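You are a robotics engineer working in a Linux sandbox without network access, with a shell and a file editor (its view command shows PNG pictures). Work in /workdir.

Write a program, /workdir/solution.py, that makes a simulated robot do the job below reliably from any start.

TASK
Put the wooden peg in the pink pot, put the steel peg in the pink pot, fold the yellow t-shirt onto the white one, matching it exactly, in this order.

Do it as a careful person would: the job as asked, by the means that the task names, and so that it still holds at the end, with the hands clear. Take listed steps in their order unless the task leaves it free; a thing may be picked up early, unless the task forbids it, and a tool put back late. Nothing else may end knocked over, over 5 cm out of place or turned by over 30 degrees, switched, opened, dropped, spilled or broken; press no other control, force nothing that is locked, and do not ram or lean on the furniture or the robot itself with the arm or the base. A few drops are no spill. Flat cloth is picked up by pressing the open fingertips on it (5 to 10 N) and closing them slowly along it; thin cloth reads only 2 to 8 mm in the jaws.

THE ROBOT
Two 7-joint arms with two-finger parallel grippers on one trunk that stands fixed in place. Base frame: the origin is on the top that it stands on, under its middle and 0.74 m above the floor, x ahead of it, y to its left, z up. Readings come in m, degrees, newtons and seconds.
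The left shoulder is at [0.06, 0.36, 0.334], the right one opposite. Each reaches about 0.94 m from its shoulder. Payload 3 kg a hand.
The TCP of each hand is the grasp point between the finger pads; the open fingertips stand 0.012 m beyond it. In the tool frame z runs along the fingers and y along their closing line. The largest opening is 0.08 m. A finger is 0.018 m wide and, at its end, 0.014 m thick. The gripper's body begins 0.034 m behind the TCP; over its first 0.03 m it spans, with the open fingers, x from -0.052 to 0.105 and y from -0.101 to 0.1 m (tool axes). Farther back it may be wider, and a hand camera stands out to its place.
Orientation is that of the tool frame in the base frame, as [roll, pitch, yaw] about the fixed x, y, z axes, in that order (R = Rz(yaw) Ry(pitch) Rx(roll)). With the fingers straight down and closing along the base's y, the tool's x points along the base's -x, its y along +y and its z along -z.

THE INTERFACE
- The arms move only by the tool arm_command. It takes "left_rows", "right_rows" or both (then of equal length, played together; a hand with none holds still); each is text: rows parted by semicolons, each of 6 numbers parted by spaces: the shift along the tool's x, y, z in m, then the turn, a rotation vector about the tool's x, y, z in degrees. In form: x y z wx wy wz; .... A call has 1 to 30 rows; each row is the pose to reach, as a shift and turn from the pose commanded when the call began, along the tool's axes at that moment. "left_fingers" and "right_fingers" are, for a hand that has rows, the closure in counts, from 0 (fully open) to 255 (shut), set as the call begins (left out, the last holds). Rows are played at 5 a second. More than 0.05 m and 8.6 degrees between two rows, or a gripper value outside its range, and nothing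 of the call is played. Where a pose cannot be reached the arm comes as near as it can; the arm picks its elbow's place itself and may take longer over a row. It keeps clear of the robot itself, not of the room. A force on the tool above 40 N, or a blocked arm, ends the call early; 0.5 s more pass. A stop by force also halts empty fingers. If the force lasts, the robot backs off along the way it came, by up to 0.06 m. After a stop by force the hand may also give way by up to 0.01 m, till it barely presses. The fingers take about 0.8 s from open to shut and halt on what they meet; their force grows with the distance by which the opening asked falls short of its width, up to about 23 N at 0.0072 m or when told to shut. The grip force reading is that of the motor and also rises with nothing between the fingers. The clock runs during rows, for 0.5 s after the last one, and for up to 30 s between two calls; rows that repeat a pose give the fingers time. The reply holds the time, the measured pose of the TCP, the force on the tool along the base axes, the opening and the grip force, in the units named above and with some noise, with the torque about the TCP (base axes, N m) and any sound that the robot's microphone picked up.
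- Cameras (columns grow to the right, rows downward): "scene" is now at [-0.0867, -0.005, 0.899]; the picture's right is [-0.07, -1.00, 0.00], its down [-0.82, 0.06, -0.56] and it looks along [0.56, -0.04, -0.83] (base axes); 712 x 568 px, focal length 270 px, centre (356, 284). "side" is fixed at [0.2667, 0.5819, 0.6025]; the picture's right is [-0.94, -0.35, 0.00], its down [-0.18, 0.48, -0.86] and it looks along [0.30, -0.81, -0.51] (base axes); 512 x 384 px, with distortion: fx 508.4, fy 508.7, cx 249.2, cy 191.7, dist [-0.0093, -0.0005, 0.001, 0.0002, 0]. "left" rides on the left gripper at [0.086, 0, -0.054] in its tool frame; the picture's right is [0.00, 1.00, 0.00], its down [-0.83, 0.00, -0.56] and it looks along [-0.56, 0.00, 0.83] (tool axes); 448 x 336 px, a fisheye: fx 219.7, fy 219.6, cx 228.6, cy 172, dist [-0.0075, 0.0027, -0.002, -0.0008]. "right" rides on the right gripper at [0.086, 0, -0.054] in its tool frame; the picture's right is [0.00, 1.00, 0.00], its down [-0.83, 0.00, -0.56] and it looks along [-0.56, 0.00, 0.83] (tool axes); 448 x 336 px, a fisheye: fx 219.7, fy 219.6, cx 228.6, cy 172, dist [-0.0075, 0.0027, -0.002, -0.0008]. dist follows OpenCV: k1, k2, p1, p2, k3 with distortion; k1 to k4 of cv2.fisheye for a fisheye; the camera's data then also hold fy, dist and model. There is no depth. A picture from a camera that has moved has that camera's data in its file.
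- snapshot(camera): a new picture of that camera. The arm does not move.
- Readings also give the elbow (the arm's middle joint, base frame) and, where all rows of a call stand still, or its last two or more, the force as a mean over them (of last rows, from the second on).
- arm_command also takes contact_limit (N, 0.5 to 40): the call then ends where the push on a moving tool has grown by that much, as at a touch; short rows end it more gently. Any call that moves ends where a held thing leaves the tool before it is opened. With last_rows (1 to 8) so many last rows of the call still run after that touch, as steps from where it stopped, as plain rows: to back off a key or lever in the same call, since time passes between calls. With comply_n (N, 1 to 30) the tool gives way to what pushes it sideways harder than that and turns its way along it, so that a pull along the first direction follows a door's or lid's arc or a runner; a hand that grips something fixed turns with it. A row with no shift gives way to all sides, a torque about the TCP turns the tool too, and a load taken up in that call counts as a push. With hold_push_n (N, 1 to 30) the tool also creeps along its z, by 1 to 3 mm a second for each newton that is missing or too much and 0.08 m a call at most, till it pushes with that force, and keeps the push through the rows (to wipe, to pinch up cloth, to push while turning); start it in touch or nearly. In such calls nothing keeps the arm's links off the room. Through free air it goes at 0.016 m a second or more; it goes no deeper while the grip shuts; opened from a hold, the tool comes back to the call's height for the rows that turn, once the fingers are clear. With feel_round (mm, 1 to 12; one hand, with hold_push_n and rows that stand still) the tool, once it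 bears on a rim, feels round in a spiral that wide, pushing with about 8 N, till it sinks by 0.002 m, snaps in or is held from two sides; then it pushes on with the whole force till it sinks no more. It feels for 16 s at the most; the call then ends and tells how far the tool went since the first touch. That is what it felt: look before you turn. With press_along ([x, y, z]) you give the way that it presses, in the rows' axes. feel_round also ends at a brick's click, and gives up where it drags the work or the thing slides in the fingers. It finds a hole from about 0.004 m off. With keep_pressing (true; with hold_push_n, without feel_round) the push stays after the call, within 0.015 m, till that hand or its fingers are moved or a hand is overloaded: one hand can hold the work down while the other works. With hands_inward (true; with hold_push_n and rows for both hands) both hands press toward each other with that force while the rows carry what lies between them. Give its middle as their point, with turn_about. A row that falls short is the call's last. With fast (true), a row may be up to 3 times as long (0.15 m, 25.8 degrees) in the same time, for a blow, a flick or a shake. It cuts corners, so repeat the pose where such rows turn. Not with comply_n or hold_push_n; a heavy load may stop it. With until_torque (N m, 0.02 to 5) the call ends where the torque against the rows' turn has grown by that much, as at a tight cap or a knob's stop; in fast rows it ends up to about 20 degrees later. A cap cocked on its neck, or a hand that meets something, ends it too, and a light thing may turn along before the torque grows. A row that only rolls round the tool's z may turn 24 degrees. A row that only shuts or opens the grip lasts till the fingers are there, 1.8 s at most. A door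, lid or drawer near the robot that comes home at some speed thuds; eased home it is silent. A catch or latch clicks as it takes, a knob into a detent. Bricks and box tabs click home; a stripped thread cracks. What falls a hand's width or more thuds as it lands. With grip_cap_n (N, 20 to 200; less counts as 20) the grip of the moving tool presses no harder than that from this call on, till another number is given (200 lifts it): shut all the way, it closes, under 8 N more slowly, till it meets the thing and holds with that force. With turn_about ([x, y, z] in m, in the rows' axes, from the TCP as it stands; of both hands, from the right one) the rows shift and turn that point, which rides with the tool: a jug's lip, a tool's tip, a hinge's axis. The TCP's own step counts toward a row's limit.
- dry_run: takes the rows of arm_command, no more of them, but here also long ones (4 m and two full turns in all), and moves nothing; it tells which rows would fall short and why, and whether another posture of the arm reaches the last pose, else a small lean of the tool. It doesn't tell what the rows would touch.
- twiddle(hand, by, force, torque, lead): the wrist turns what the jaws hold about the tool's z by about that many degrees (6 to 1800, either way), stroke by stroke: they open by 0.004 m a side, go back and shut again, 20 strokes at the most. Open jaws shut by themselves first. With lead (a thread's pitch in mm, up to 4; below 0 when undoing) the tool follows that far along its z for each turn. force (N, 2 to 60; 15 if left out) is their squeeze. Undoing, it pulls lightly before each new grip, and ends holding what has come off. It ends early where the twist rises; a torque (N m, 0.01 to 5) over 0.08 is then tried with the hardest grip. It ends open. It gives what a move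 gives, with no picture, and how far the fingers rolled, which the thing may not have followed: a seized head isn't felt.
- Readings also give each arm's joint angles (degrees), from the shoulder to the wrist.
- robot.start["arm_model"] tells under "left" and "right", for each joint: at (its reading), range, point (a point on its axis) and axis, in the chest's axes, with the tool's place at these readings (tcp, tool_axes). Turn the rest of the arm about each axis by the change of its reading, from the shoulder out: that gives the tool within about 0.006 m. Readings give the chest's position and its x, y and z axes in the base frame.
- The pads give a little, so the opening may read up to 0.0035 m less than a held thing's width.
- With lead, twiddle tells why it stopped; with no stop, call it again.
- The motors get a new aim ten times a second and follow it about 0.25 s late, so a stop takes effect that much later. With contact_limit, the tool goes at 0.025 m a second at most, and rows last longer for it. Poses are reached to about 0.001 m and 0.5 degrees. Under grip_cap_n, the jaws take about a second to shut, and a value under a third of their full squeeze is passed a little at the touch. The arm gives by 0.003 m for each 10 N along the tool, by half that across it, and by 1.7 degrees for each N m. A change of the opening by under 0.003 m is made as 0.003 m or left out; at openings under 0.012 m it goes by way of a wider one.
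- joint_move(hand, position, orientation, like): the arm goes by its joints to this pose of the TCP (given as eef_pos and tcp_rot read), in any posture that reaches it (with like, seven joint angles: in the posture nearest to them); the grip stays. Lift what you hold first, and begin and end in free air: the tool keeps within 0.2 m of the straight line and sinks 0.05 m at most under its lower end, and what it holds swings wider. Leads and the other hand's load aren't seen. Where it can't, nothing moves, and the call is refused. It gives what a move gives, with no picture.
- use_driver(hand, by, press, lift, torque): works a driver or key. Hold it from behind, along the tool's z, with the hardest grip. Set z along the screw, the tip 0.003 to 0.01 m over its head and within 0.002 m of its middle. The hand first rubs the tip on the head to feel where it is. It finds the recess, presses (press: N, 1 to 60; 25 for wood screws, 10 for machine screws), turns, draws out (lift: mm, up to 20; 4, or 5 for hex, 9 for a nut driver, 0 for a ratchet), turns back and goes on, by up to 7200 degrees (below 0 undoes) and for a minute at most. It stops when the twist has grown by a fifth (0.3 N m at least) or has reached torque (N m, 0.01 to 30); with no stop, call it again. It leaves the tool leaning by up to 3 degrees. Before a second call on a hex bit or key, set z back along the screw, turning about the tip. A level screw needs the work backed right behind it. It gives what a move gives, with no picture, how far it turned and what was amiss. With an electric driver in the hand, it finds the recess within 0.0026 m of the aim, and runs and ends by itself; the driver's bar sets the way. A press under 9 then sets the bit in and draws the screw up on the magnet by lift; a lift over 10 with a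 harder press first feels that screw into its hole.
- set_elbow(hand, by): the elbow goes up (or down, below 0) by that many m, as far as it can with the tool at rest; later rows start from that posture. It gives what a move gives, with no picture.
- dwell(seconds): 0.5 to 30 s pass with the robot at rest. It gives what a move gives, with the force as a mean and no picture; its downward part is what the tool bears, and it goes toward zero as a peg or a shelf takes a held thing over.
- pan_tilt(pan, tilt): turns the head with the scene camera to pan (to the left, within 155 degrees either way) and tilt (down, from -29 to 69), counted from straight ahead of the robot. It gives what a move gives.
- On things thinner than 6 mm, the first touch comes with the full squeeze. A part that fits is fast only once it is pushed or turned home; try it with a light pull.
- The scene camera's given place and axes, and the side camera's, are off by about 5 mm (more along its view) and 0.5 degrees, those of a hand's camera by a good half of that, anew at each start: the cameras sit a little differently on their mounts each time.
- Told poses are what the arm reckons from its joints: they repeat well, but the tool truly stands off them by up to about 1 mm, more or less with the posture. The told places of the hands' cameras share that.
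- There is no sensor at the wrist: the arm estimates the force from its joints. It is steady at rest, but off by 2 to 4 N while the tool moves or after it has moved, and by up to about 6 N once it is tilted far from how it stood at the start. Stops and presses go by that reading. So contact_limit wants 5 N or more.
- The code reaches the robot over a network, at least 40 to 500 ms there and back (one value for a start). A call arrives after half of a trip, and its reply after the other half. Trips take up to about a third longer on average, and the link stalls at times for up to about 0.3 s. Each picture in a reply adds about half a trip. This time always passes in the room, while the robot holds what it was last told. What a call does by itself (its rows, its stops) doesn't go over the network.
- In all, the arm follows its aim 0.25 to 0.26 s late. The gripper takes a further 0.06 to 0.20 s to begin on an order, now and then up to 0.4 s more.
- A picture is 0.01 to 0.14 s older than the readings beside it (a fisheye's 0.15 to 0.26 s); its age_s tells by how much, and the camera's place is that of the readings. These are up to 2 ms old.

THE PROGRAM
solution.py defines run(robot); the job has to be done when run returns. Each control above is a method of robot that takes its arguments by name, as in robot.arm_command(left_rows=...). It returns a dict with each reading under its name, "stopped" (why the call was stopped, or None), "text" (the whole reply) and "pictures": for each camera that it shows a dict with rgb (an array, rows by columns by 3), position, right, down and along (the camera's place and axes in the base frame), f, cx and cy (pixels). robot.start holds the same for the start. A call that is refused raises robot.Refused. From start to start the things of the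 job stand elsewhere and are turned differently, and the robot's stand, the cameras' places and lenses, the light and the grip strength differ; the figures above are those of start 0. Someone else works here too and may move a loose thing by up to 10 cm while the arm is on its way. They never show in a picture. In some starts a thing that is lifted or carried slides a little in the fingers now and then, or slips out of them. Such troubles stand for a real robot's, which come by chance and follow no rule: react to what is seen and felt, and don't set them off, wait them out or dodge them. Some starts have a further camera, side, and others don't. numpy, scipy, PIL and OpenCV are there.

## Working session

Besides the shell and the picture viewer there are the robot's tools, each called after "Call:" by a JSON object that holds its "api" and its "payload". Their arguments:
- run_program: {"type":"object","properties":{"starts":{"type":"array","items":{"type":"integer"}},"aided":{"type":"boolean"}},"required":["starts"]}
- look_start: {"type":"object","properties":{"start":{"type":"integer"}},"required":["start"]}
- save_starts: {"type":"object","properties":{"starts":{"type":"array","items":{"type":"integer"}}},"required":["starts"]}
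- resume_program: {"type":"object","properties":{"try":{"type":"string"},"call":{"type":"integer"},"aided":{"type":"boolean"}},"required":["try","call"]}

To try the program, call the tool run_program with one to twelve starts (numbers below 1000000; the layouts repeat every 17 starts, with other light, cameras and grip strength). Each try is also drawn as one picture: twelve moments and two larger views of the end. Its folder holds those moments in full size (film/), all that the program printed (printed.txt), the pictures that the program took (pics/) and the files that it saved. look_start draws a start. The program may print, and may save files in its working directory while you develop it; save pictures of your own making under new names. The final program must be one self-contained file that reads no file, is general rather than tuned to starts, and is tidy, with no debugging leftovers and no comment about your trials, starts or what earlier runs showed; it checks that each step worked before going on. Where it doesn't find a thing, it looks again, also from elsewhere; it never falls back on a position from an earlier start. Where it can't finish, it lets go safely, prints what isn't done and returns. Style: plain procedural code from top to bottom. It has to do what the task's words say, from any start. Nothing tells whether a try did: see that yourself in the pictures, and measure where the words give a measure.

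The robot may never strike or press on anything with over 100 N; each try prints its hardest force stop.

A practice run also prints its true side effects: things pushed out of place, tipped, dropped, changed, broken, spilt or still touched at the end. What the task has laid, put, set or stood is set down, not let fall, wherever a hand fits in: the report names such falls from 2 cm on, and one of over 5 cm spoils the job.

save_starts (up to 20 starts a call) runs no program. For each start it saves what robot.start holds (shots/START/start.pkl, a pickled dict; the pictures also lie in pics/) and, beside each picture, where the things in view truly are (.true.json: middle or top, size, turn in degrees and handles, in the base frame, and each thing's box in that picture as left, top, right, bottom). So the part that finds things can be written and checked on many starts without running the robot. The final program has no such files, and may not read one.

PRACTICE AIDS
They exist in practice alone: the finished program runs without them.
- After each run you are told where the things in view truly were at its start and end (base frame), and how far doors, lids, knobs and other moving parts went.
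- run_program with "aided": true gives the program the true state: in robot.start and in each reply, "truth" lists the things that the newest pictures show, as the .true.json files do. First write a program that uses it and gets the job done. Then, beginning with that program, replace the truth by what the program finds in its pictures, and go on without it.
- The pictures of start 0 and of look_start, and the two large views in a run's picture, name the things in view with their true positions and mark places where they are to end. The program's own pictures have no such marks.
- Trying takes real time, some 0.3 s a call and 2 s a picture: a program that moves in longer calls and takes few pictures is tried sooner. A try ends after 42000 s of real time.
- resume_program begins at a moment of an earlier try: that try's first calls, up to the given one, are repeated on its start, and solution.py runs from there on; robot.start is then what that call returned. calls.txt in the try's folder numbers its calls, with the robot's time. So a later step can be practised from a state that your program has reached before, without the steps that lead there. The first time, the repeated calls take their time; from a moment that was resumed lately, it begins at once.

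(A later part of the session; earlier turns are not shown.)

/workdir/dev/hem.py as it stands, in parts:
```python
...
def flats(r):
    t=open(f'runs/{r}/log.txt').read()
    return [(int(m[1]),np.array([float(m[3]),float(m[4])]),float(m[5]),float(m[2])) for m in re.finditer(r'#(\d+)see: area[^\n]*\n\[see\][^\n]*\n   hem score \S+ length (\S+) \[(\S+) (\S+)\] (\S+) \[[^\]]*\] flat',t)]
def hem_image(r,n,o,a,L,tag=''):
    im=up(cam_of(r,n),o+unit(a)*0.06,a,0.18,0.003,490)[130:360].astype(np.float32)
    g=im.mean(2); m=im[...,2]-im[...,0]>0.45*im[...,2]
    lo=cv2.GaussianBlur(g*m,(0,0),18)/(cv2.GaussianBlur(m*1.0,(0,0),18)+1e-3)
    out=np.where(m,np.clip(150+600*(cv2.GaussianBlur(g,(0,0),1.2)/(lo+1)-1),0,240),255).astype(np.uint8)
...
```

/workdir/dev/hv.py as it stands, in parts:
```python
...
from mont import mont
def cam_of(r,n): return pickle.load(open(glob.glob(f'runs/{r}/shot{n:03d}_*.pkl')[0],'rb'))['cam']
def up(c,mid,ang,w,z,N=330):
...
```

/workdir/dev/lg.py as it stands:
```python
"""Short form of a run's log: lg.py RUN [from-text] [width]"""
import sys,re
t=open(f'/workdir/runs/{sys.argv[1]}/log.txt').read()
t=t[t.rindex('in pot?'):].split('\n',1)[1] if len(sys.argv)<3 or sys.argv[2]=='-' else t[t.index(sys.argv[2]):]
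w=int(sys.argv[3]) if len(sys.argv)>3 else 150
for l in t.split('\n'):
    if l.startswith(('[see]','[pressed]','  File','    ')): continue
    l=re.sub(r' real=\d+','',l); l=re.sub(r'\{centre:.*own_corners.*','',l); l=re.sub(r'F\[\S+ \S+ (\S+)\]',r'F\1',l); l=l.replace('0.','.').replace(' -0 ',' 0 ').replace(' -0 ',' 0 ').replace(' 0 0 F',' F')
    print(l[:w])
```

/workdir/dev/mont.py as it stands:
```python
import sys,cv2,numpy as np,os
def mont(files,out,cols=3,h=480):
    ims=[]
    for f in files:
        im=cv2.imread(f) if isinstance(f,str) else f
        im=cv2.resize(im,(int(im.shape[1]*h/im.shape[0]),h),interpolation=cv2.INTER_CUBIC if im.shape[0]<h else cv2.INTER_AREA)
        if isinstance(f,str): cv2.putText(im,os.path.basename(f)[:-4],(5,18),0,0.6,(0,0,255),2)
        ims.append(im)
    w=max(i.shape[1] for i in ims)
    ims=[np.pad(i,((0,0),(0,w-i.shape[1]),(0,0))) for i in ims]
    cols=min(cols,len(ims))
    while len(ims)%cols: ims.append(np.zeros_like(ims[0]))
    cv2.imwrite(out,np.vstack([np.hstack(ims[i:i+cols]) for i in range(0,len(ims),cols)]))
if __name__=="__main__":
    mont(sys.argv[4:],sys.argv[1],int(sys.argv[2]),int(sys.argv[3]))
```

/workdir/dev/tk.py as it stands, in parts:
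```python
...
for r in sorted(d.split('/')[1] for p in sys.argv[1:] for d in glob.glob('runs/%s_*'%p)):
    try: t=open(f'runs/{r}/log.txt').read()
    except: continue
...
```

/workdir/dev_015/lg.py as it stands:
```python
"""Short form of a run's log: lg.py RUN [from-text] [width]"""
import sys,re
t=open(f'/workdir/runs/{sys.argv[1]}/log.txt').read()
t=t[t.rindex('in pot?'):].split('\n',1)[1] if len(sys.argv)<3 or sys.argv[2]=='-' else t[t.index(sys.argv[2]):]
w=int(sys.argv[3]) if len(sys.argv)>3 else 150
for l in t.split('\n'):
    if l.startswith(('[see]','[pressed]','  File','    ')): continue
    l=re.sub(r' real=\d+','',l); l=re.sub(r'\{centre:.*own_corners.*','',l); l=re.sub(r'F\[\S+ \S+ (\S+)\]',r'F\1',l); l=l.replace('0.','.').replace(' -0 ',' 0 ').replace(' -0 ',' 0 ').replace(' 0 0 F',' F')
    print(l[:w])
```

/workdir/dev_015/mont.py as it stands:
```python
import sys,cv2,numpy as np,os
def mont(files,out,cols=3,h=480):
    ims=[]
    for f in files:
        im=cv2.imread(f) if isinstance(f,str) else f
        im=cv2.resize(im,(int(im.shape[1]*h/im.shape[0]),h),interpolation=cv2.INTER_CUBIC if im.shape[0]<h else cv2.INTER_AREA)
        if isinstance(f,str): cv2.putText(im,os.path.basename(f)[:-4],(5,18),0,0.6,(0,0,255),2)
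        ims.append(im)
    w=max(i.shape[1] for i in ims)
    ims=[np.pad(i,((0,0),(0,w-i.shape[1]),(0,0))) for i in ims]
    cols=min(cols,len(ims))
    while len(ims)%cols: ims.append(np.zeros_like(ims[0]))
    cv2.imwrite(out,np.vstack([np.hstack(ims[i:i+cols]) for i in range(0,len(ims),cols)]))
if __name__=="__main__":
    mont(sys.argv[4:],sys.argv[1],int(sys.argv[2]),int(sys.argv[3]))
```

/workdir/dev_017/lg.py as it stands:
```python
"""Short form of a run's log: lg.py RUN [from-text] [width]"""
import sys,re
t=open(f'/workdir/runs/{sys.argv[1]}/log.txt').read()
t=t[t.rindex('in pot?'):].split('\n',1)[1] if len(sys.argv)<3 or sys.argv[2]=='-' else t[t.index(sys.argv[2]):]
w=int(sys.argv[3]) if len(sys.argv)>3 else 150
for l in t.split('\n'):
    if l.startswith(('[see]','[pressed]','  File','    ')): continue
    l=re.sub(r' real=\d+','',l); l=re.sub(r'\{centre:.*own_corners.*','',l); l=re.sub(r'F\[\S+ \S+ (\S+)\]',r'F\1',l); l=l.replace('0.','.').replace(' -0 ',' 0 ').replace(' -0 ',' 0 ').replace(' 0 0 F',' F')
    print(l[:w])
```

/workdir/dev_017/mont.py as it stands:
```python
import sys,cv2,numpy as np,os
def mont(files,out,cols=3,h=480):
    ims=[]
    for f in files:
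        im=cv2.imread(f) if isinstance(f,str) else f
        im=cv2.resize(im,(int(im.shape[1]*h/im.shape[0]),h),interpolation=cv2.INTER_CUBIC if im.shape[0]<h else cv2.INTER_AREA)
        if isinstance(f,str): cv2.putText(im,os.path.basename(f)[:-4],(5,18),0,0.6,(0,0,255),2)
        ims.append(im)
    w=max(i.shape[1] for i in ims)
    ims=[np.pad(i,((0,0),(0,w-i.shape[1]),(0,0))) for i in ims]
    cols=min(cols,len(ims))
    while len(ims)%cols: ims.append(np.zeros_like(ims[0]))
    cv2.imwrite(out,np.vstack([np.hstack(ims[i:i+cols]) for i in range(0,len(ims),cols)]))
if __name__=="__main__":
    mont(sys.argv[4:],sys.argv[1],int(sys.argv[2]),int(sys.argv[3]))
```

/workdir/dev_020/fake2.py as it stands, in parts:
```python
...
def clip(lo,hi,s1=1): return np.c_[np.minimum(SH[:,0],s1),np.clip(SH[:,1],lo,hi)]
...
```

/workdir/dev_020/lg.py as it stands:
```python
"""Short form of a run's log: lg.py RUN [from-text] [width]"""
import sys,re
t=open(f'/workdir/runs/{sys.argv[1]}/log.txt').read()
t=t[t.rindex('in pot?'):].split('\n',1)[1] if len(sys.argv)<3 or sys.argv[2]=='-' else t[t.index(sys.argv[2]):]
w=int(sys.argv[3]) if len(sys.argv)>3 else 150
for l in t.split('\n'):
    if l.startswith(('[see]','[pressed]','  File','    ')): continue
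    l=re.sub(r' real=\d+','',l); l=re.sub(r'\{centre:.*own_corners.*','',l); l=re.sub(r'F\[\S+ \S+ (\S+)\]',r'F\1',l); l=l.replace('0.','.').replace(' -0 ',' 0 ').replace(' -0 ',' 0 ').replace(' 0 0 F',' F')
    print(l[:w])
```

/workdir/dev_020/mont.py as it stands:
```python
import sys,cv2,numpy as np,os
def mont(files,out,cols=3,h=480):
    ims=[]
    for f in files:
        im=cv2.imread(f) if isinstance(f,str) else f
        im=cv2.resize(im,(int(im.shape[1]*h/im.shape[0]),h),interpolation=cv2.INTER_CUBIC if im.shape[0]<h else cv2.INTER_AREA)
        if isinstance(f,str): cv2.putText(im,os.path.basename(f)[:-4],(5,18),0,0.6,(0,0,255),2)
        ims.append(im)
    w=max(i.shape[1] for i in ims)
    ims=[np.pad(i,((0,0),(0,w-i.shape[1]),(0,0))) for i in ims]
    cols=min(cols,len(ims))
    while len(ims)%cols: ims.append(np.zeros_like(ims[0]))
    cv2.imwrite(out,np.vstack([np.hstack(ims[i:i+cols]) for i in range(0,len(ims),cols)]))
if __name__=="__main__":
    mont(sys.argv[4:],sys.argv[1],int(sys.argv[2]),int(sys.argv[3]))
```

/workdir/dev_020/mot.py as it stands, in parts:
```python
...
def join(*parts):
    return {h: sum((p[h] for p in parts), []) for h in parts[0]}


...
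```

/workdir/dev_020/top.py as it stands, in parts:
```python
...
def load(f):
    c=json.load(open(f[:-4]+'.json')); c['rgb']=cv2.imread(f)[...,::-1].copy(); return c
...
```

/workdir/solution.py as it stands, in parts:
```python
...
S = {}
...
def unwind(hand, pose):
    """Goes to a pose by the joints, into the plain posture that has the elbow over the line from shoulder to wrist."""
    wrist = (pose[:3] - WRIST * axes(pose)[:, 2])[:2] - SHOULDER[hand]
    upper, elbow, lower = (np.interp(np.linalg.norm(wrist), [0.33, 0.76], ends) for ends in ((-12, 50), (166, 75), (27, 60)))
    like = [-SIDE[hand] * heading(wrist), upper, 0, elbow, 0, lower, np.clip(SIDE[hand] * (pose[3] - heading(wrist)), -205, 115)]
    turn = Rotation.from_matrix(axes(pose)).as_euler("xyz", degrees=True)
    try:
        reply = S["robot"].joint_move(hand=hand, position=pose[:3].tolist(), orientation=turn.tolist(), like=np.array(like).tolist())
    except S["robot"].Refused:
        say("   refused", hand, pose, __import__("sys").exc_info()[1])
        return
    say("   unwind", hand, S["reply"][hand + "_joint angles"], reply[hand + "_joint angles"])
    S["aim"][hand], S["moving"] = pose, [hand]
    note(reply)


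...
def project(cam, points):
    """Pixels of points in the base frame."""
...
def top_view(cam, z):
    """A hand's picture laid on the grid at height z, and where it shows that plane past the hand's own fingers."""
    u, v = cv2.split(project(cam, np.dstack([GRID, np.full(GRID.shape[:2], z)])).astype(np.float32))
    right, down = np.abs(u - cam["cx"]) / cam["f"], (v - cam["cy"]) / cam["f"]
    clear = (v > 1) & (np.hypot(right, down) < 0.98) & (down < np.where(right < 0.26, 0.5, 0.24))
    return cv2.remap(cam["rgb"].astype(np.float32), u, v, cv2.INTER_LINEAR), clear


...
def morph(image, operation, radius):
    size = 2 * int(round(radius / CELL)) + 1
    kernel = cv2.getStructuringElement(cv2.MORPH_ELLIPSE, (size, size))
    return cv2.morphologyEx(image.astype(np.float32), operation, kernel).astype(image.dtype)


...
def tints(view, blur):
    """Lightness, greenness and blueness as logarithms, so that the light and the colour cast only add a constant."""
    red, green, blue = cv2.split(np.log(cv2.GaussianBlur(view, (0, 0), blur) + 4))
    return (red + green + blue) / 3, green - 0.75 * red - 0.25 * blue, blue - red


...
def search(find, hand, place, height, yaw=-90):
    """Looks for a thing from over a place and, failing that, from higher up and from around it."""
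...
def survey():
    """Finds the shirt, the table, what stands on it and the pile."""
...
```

```bash
cd /workdir; for f in runs/025_*/log.txt; do python3 - "$f" <<'E'
import sys,re
t=open(sys.argv[1]).read()
out=[]
for m in re.finditer(r'hem score (\S+) length (\S+) \[[^\]]*\] \S+ \[([^\]]*)\] (\S+)|\[taut\].*?\| l (\S+) (\S+) .*?\| r (\S+) (\S+)|packet \[[^\]]*\] \S+ \[(\S+) (\S+)\]|beside \S+ (\S+)',t):
    if m[1]: out.append('%s %s L%s%s'%(m[4][:5],m[1][1:4],m[2][1:4],' [%s]'%' '.join('%.0f'%float(x) for x in m[3].split()) if m[4]=='flat' else ''))
    elif m[5]: out.append('T%.2f'%((float(m[5])-float(m[7]))**2+(float(m[6])-float(m[8]))**2)**.5)
    elif m[9]: out.append('P%s/%s'%(m[9][2:],m[10][2:]))
    else: out.append('B'+m[11])
print(sys.argv[1][14:-8],' | '.join(out))
E
done; python3 dev/lg.py 025_start253 - 130 | head -50
```

```text
240 None .69 L.15 | T0.41 | sprea .98 L.27 | aside .99 L.33 | flat .99 L.43 [0 0 0 -24] | P221/186 | None .82 L.21 | T0.19 | None .61 L.16 | None .61 L.19 | None .61 L.19 | None .61 L.16 | None .61 L.15 | None .61 L.16 | T0.34 | sprea .88 L.33 | aside .81 L.26 | None .80 L.26 | T0.41 | sprea .91 L.38 | None .89 L.24
241 None .67 L.14 | T0.41 | sprea .97 L.24 | flat .99 L.42 [0 0 2 -26] | P209/181 | P214/179 | P214/181 | B0.008 | B-0.0033 | P215/181
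242 None .68 L.14 | T0.41 | sprea .97 L.25 | flat .99 L.42 [0 0 2 -36] | P213/185 | None .81 L.18 | T0.17 | sprea .77 L.19 | T0.18 | sprea .76 L.20 | T0.20 | sprea .91 L.30 | aside .91 L.30 | flat .98 L.41 [6 3 30 28] | aside .99 L.35 | flat .99 L.42 [2 12 16 -35] | flat .99 L.41 [1 9 15 -54] | P208/197
243 None .67 L.14 | T0.41 | sprea .98 L.26 | aside .99 L.35 | flat .00 L.42 [0 1 9 -38] | P207/180 | P210/180 | P212/182 | B-0.0029 | B0.007 | P214/182
244 None .69 L.15 | T0.41 | sprea .98 L.27 | flat .99 L.42 [0 0 0 -28] | P209/187 | None .80 L.19 | T0.21 | sprea .79 L.20 | T0.20 | sprea .81 L.21 | T0.25 | sprea .94 L.29 | aside .74 L.32 | T0.37 | sprea .97 L.40 | flat .99 L.41 [16 25 44 -15] | flat .99 L.41 [21 31 46 -60] | flat .99 L.41 [15 25 47 -57] | T0.35 | sprea .99 L.36 | aside .99 L.34 | flat .99 L.41 [0 2 34 -64]
245 None .69 L.15 | T0.41 | sprea .97 L.24 | flat .99 L.43 [0 0 1 -26] | P214/182 | None .81 L.20 | T0.17 | sprea .76 L.21 | T0.20 | sprea .80 L.24 | T0.25 | sprea .90 L.34 | aside .92 L.32 | flat .99 L.41 [0 1 4 -7] | P221/192
246 None .68 L.15 | T0.41 | sprea .97 L.24 | flat .99 L.42 [0 0 3 24] | flat .99 L.42 [0 0 1 -23] | P210/179 | None .80 L.18 | T0.18 | sprea .76 L.19 | T0.19 | sprea .76 L.20 | T0.21 | sprea .89 L.28 | aside .80 L.31 | T0.41 | sprea .84 L.38 | T0.21 | sprea .85 L.32 | aside .78 L.27 | T0.36 | sprea .80 L.27 | T0.37 | sprea .85 L.34 | flat .94 L.41 [54 4 52 -88] | flat .97 L.40 [25 14 19 -24]
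247 None .69 L.15 | T0.41 | sprea .98 L.26 | aside .98 L.34 | flat .99 L.43 [0 2 1 -40] | P216/191 | P220/191 | P231/194 | B0.006 | B0.0034 | P231/194
249 None .70 L.15 | T0.41 | sprea .98 L.27 | flat .00 L.43 [0 1 3 -30] | P212/184 | P215/181 | P217/185 | B-0.0044 | B0.010 | P218/185
250 None .69 L.15 | T0.41 | sprea .98 L.27 | aside .98 L.34 | flat .99 L.42 [0 4 1 -23] | P207/192 | None .80 L.22 | T0.17 | sprea .78 L.21 | T0.20 | sprea .80 L.20 | T0.18 | sprea .82 L.26 | T0.19 | sprea .91 L.27 | aside .84 L.18 | T0.38 | sprea .90 L.34 | aside .85 L.35 | flat .84 L.33 [187 203 65 -158] | T0.32 | sprea .87 L.35 | aside .88 L.35 | flat .97 L.40 [23 35 56 -87]
252 None .68 L.15 | T0.41 | sprea .98 L.26 | flat .99 L.42 [0 1 2 -36] | P204/189 | P206/188 | P213/193 | B0.008 | B0.0032 | P213/193
253 None .69 L.15 | T0.41 | sprea .98 L.28 | flat .98 L.42 [4 13 46 -33] | flat .99 L.43 [0 5 42 -12] | None .77 L.32 | T0.35 | sprea .98 L.38 | aside .85 L.31 | flat .80 L.26 [80 255 57 272] | T0.38 | sprea .91 L.38 | None .91 L.38 | None .90 L.38 | None .91 L.38 | None .90 L.38 | None .90 L.38 | None .89 L.38 | None .89 L.38
#15see: area .0290 print .0000 
   hem score .697 length .154 [.406 .126] -158 [410 255 68 -72] None
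   place [.570 .060] -30 cost .0105
   change [.0004 .0003]
[shut] t=128.4 | l .382 .200 .016 -105 F5.0 w.0028 | r .328 .008 .016 76 F14.0 w.0059
[carried] t=131.6 | l .377 .286 .450 -120 1 -5 F-1.3 w.0028 | r .275 .113 .449 60 F.7 w.0053
[taut] t=136.6 | l .429 .376 .451 -120 F-.9 w.0028 | r .224 .023 .449 60 F-.4 w.0053
[carried] t=137.7 | l .429 .376 .451 -120 F-.9 w.0028 | r .224 .023 .449 60 F-.6 w.0053
[shaken] t=14.5 | l .429 .376 .452 -120 F-1.0 w.0028 | r .223 .023 .449 60 F1.6 w.0053
   resync left [-.011 .007 .021 .100 .100 -.900] stopped in row 15 (left hand): the force on the tool passed its limit at 60 N (th
   resync right [-.016 .006 .014 .400 -.300 .300] stopped in row 15 (left hand): the force on the tool passed its limit at 60 N (t
[carried] t=144.5 | l .661 .244 .056 -120 0 -1 F9.9 w.0028 | r .452 -.110 .049 60 F1.2 w.0053
#16see: area .0796 print .0000 
   hem score .985 length .287 [.348 .097] 5 [117 223 69 -149] spread
   place [.250 -.050] 39 cost .0129
   unwind right [21 -4 35 148 4 35 -16] [52 -4 4 148 .500 35 -13]
   unwind left [68 -28 -61 160 -38 41 -70] [14 -16 -.600 162 -.600 34 -97]
   change [-.0002 -.0009]
[shut] t=166.6 | l .429 .268 .014 -112 F5.5 w.0028 | r .320 -.002 .015 69 F9.3 w.0028
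[carried] t=17.2 | l .367 .234 .501 -51 -3 -2 F-1.2 w.0028 | r .552 .006 .499 129 F-.2 w.0024
[shaken] t=173.8 | l .367 .234 .500 -51 -3 -2 F-1.1 w.0028 | r .552 .006 .500 129 F.2 w.0024
[carried] t=175.8 | l .484 .329 .480 -51 0 10 F-1.3 w.0028 | r .668 .100 .480 129 -1 -31 F.4 w.0024
#17   print pixels 110
[carried] t=18.2 | l .157 .064 .025 -51 -9 3 F.3 w.0028 | r .342 -.164 .025 129 F2.5 w.0024
#18see: area .1286 print .0000 
   hem score .986 length .429 [.244 -.060] 42 [4 13 46 -33] flat
   place [.250 -.050] 39 cost .0129
   unwind left [35 -27 42 164 24 48 2.900] [71 -21 2.000 165 1.000 44 20]
   change [.000 .000]
[shut] t=198.9 | l .166 .066 .015 -52 F3.2 w.0028 | r .348 -.166 .015 128 F4.7 w.0024
[carried] t=203.1 | l .367 .234 .500 -51 -3 -2 F-.7 w.0028 | r .552 .004 .501 129 F-.5 w.0024
[shaken] t=207.4 | l .367 .234 .500 -51 -3 -2 F-1.0 w.0028 | r .552 .006 .500 129 F-.1 w.0024
[carried] t=209.5 | l .484 .329 .480 -51 0 10 F.4 w.0028 | r .669 .100 .480 129 -1 -31 F.2 w.0024
[carried] t=213.5 | l .157 .065 .025 -51 -9 3 F.4 w.0028 | r .342 -.165 .025 129 F1.3 w.0024
#19see: area .1321 print .0000 
   hem score .995 length .430 [.242 -.056] 42 [.040 5 42 -12] flat
   side 1 [.024 .163] [.365 .173]
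   unwind left [45 -25 -43 164 -28 39 -111] [9 -20 -1.500 165 -.500 35 -130]
   change [.000 -.0010]
[shut] t=23.8 | l .409 .303 .015 -138 F4.4 w.0021 | r .163 .070 .015 42 F9.2 w.0024
   dry every row is in reach
[carried] t=233.8 | l .488 .215 .024 -138 F.4 w.0021 | r .239 -.016 .025 42 F2.3 w.0024
#20see: area .1017 print .0000 
   side 1 [.013 .082] [.365 .090]
   side -1 [.007 .159] [.365 .142]
   change [-.0011 .000]
[shut] t=248.4 | l .600 .091 .015 -138 0 1 F3.1 w.0021 | r .342 -.156 .015 42 F4.0 w.0021
   dry every row is in reach
[carried] t=251.3 | l .558 .136 .025 -138 F3.7 w.0021 | r .271 -.079 .025 42 F1.7 w.0021
#21see: area .0832 print .0000 Traceback (most recent call last):
  File "/workdir/dev/lg.py", line 9, in <module>
    print(l[:w])
    ~~~~~^^^^^^^
BrokenPipeError: [Errno 32] Broken pipe
```

```bash
cd /workdir; cat > dev/seq.py <<'E'
"""All cloth looks of runs, one run a row, from look FIRST on: seq.py OUT FIRST COLS RUN..."""
import sys,glob,pickle,os,re; sys.path[:0]=['/workdir','/workdir/dev']
os.chdir('/workdir')
from solution import *
from mont import mont
ims=[]; F=int(sys.argv[2]); N=int(sys.argv[3])
for r in sys.argv[4:]:
    ns=[int(n) for n in re.findall(r'#(\d+)see: area',open(f'runs/{r}/log.txt').read())]
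    if F<0: ns=ns[ns.index(int(re.search(r'#(\d+)see: area[^\n]*\n\[see\][^\n]*\n   packet',open(f'runs/{r}/log.txt').read())[1]))+1:][:N]
    else: ns=ns[F:F+N]
    for n in ns:
        c=pickle.load(open(glob.glob(f'runs/{r}/shot{n:03d}_*.pkl')[0],'rb'))['cam']
        p=np.array(c['position']); w=0.3 if p[2]>0.45 else 0.17; z=0.05 if p[1]>0.2 and p[2]<0.45 else 0.005
        g=np.linspace(w,-w,330); P3=np.dstack([*np.meshgrid(p[0]+g,p[1]+g,indexing='ij'),np.full((330,330),z)])
        u,v=cv2.split(project(c,P3).astype(np.float32)); im=cv2.remap(c['rgb'],u,v,cv2.INTER_CUBIC)[...,::-1].copy()
        cv2.putText(im,'%s #%d'%(r.split('start')[1],n),(4,22),0,0.8,(0,0,255),2); ims.append(im)
    ims+=[np.zeros((330,330,3),np.uint8)]*(N-len(ns))
mont(ims,sys.argv[1],N,min(330,1980//N))
E
python3 dev/seq.py v/m.png -1 9 025_start{240,242,244,245,246,250}; python3 dev/seq.py v/n.png 0 9 025_start253 021_start219 025_start247 021_start213 025_start249 021_start215
```

```text
(no output)
```

View /workdir/v/m.png

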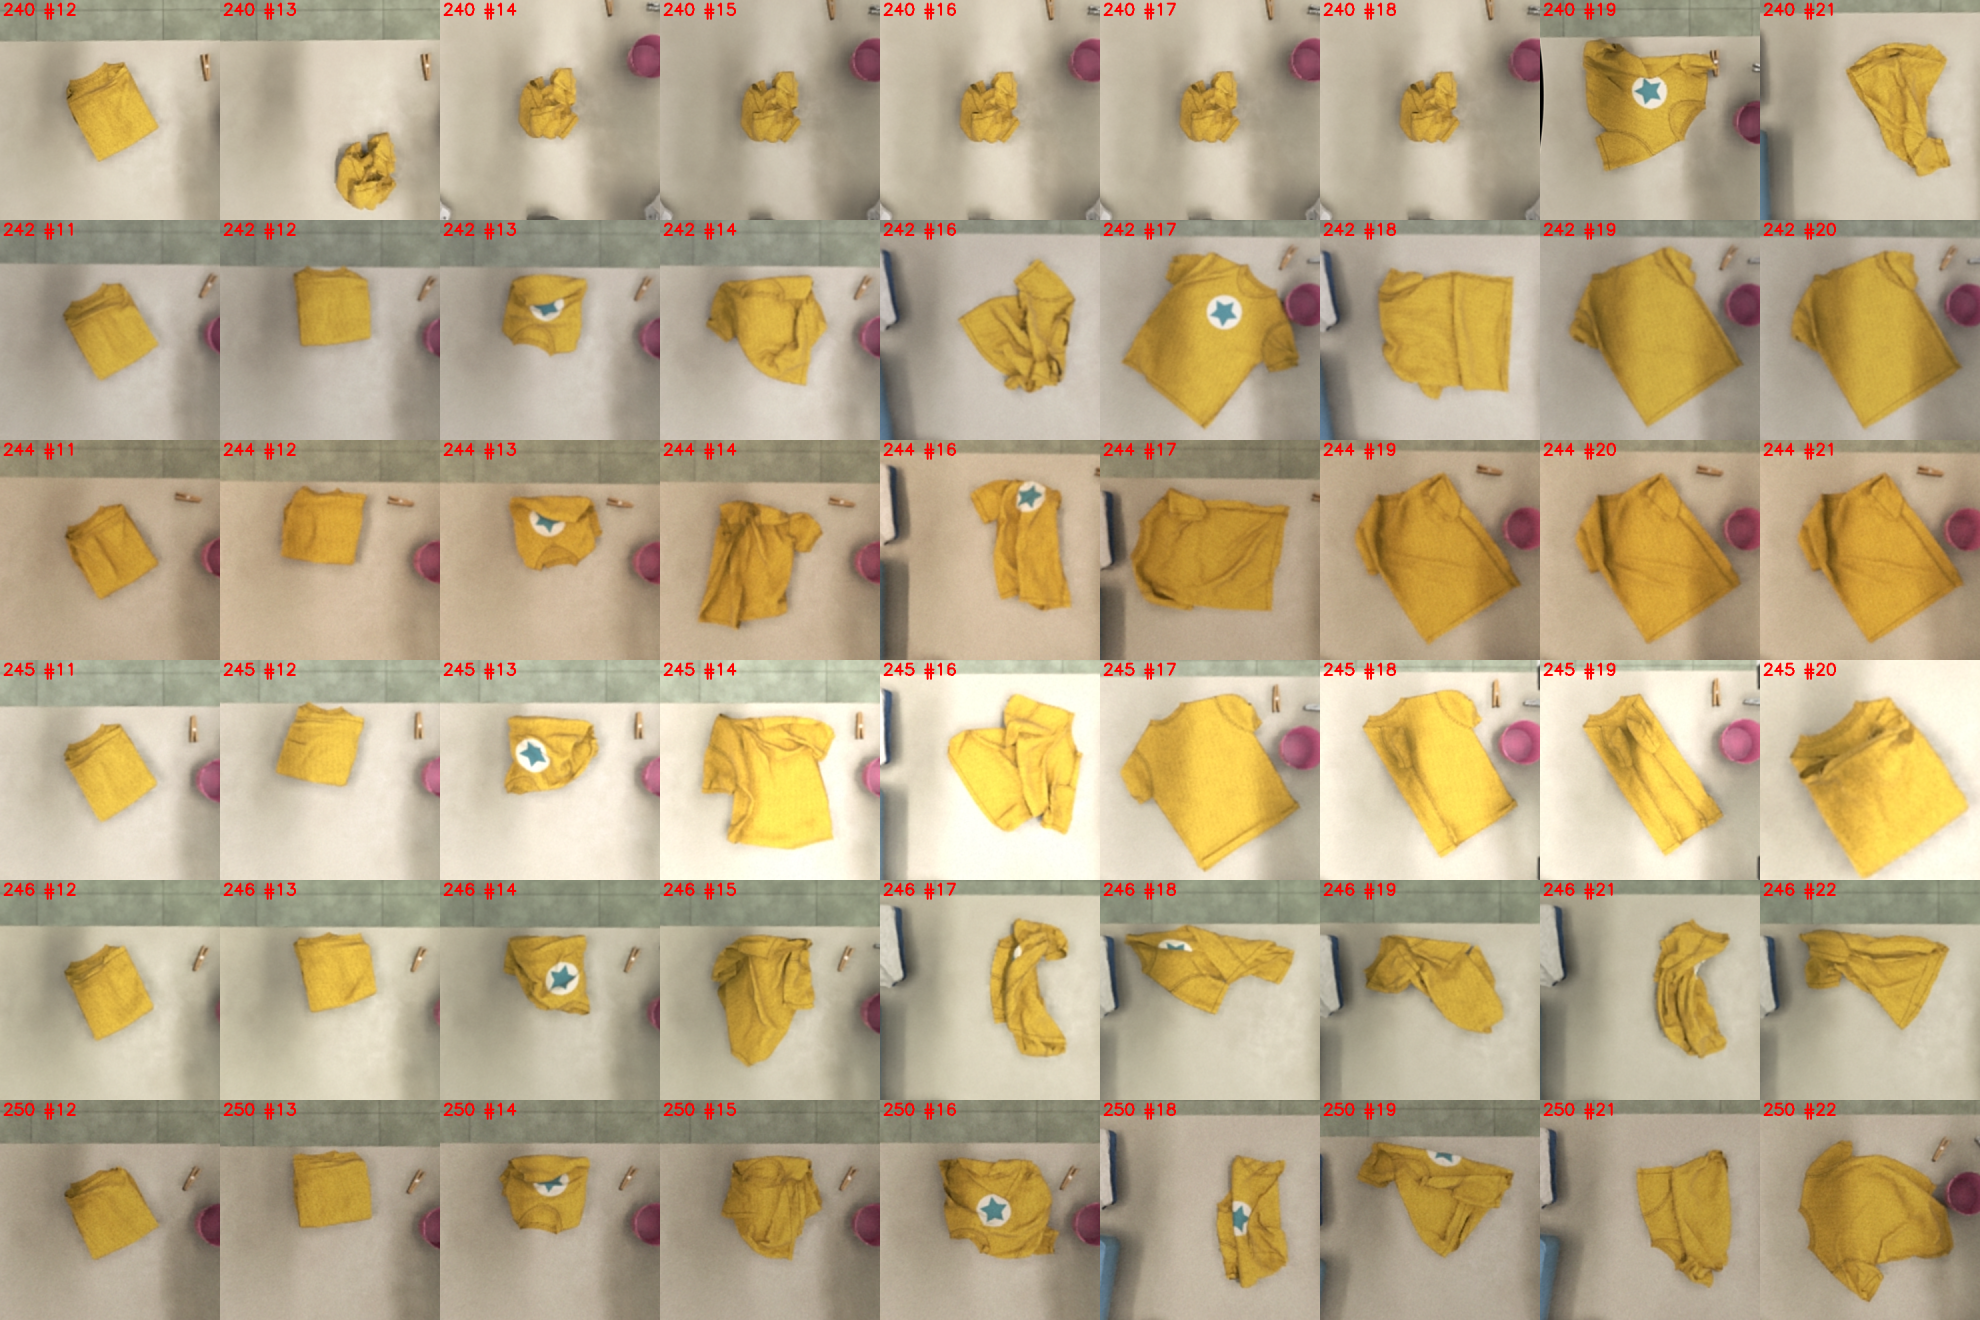

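View /workdir/v/n.png

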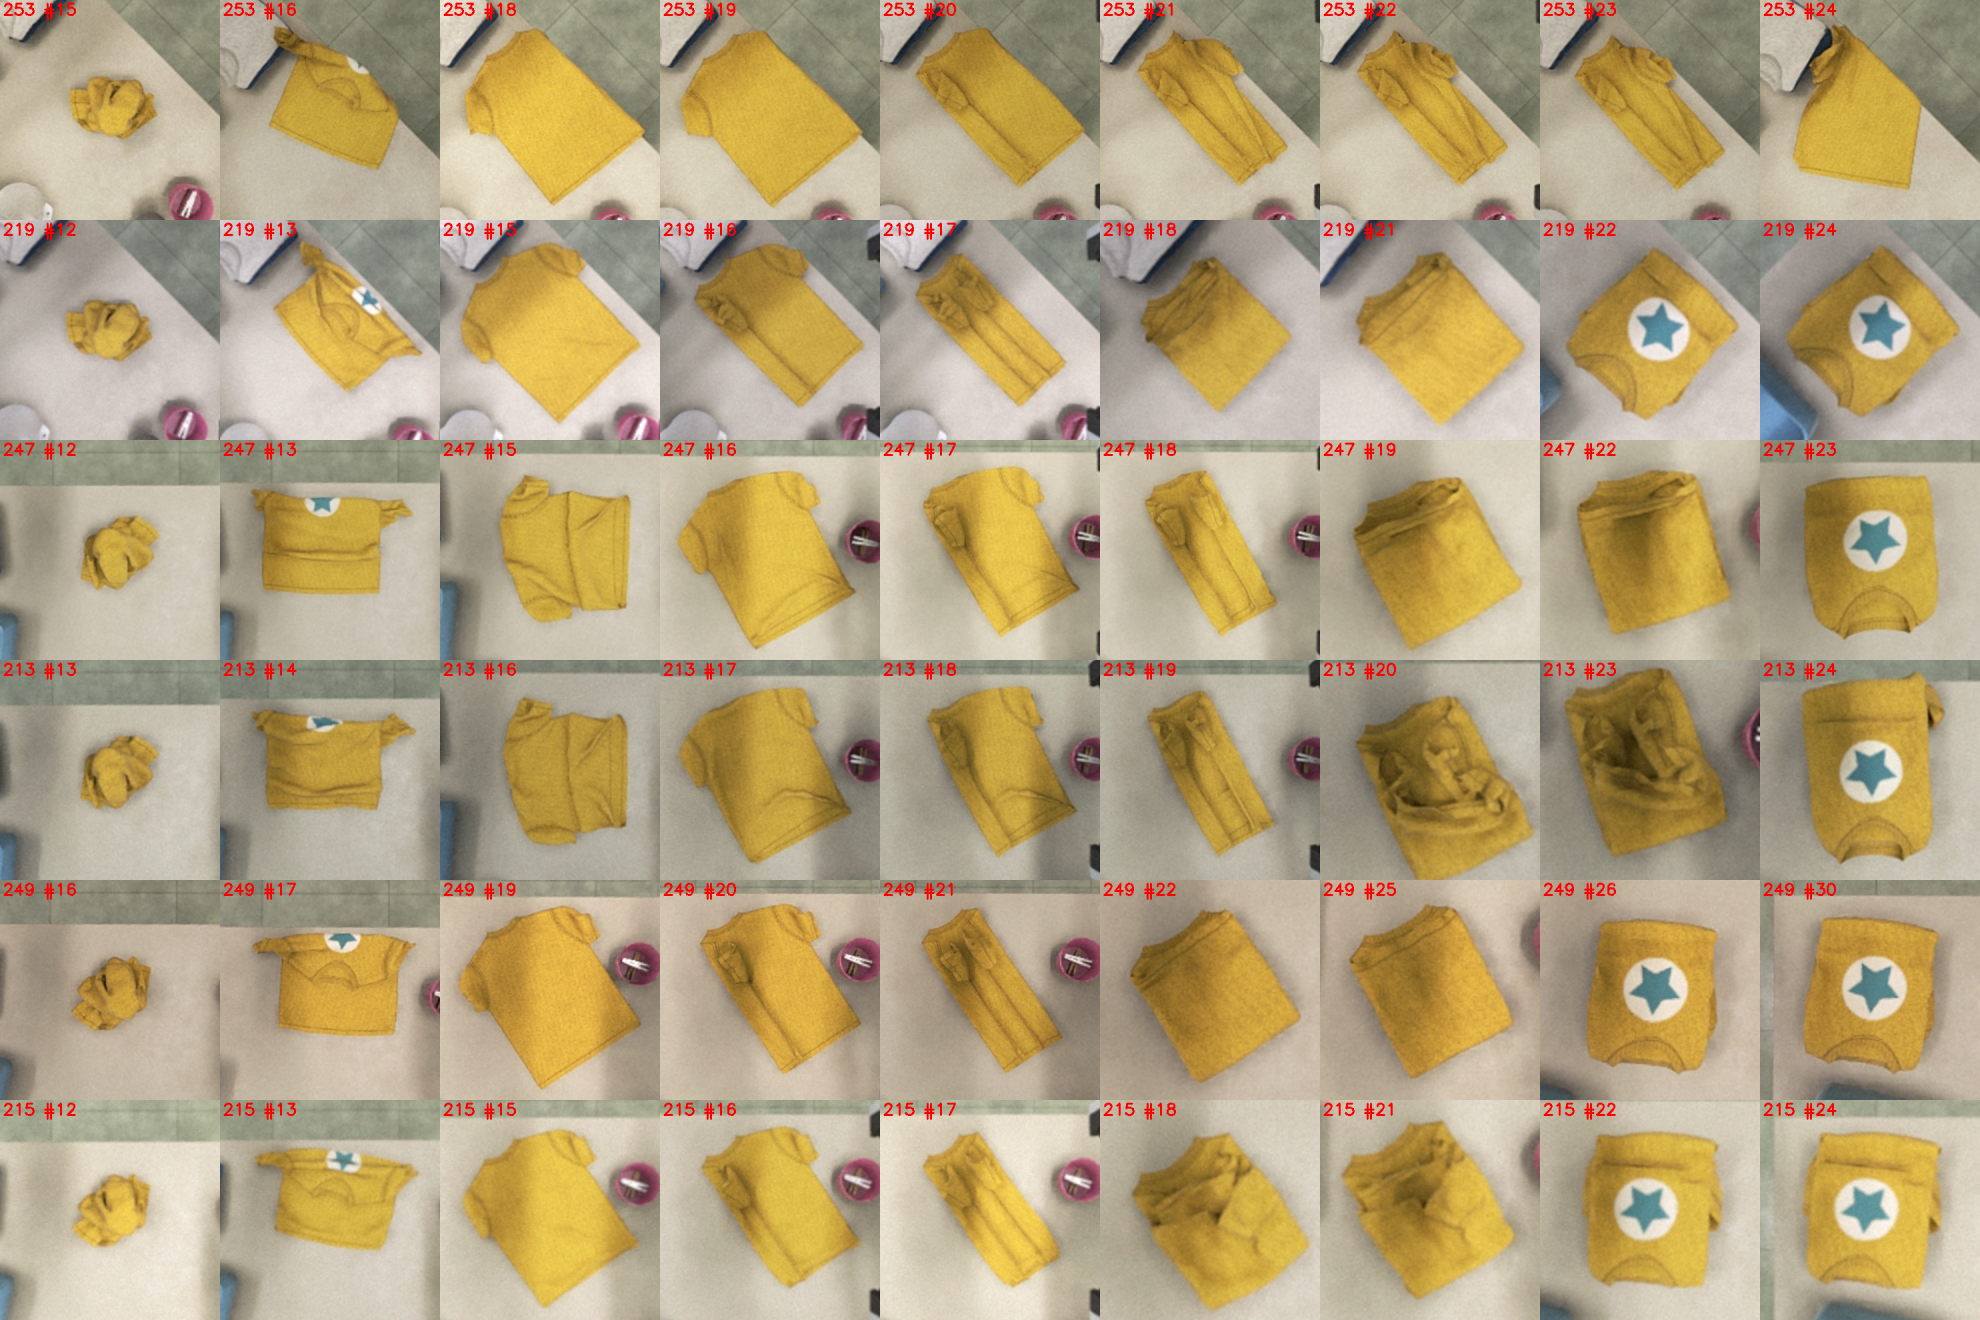

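```bash
cd /workdir; cat > dev/t20.py <<'E'
"""The table as found, drawn on both survey pictures: t20.py OUT RUN..."""
import sys,pickle,glob,json,os; sys.path[:0]=['/workdir','/workdir/dev']
runs=[os.path.abspath('runs/'+r) for r in sys.argv[2:]]; out=os.path.abspath(sys.argv[1])
os.chdir('/tmp')
import solution as M
from solution import *
M.say=lambda *a:None
ims=[]
for r in runs:
    cams=[pickle.load(open(f,'rb'))['cam'] for f in sorted(glob.glob(f'{r}/shot*.pkl'))[:2]]; it=iter(cams*3)
    M.travel=lambda *a:True; M.snap=lambda h: next(it)
    cs=survey(); shirt=S['shirt']
    ring = morph(shirt["mask"], cv2.MORPH_DILATE, 0.07) & ~morph(shirt["mask"], cv2.MORPH_DILATE, 0.03)
    for cam in cams:
        view,clear=top_view(cam,0); v=view[...,::-1].astype(np.uint8).copy()
        light, green, blue = (tint - np.median(tint[ring & clear]) for tint in tints(view, 2.5))
        top=clear & (np.abs(green) < 0.028) & (np.abs(blue) < 0.16) & (light > -0.7)
        cv2.drawContours(v,cv2.findContours(S['table'].astype(np.uint8),1,1)[0],-1,(0,0,255),2)
        cv2.drawContours(v,cv2.findContours(morph(top,cv2.MORPH_OPEN,0.024).astype(np.uint8),1,1)[0],-1,(255,0,0),1)
        g=cv2.cvtColor(np.where(clear,np.clip(128+green*2000,0,255),0).astype(np.uint8),cv2.COLOR_GRAY2BGR)
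        ims.append(np.hstack([v[::-1,::-1],g[::-1,::-1]]))
im=np.vstack([np.hstack(ims[i:i+2]) for i in range(0,len(ims),2)]); cv2.imwrite(out,cv2.resize(im,None,fx=0.52,fy=0.52,interpolation=cv2.INTER_AREA))
E
python3 dev/t20.py v/m.png 025_start253 021_start219 025_start241; grep -n "place\|pile\|survey" runs/025_start253/log.txt | cut -c1-170 | head -8
```

```text
2:#3survey left {middle:[0.636 0.354] angle:-43 score:0.113} {middle:[0.083 -0.093] covered:0.000} 1 {centre:[0.083 -0.096 0.025] yaw:38 tilt:0}
20:   place [0.570 0.060] -30 cost 0.0105
34:   place [0.250 -0.050] 39 cost 0.0129
48:   place [0.250 -0.050] 39 cost 0.0129
93:   place [0.580 0.060] -30 cost 0.0092
107:   place [0.250 -0.050] 39 cost 0.0129
115:   place [0.410 -0.090] 90 cost 0.0056
120:   place [0.250 -0.050] 39 cost 0.0129
```

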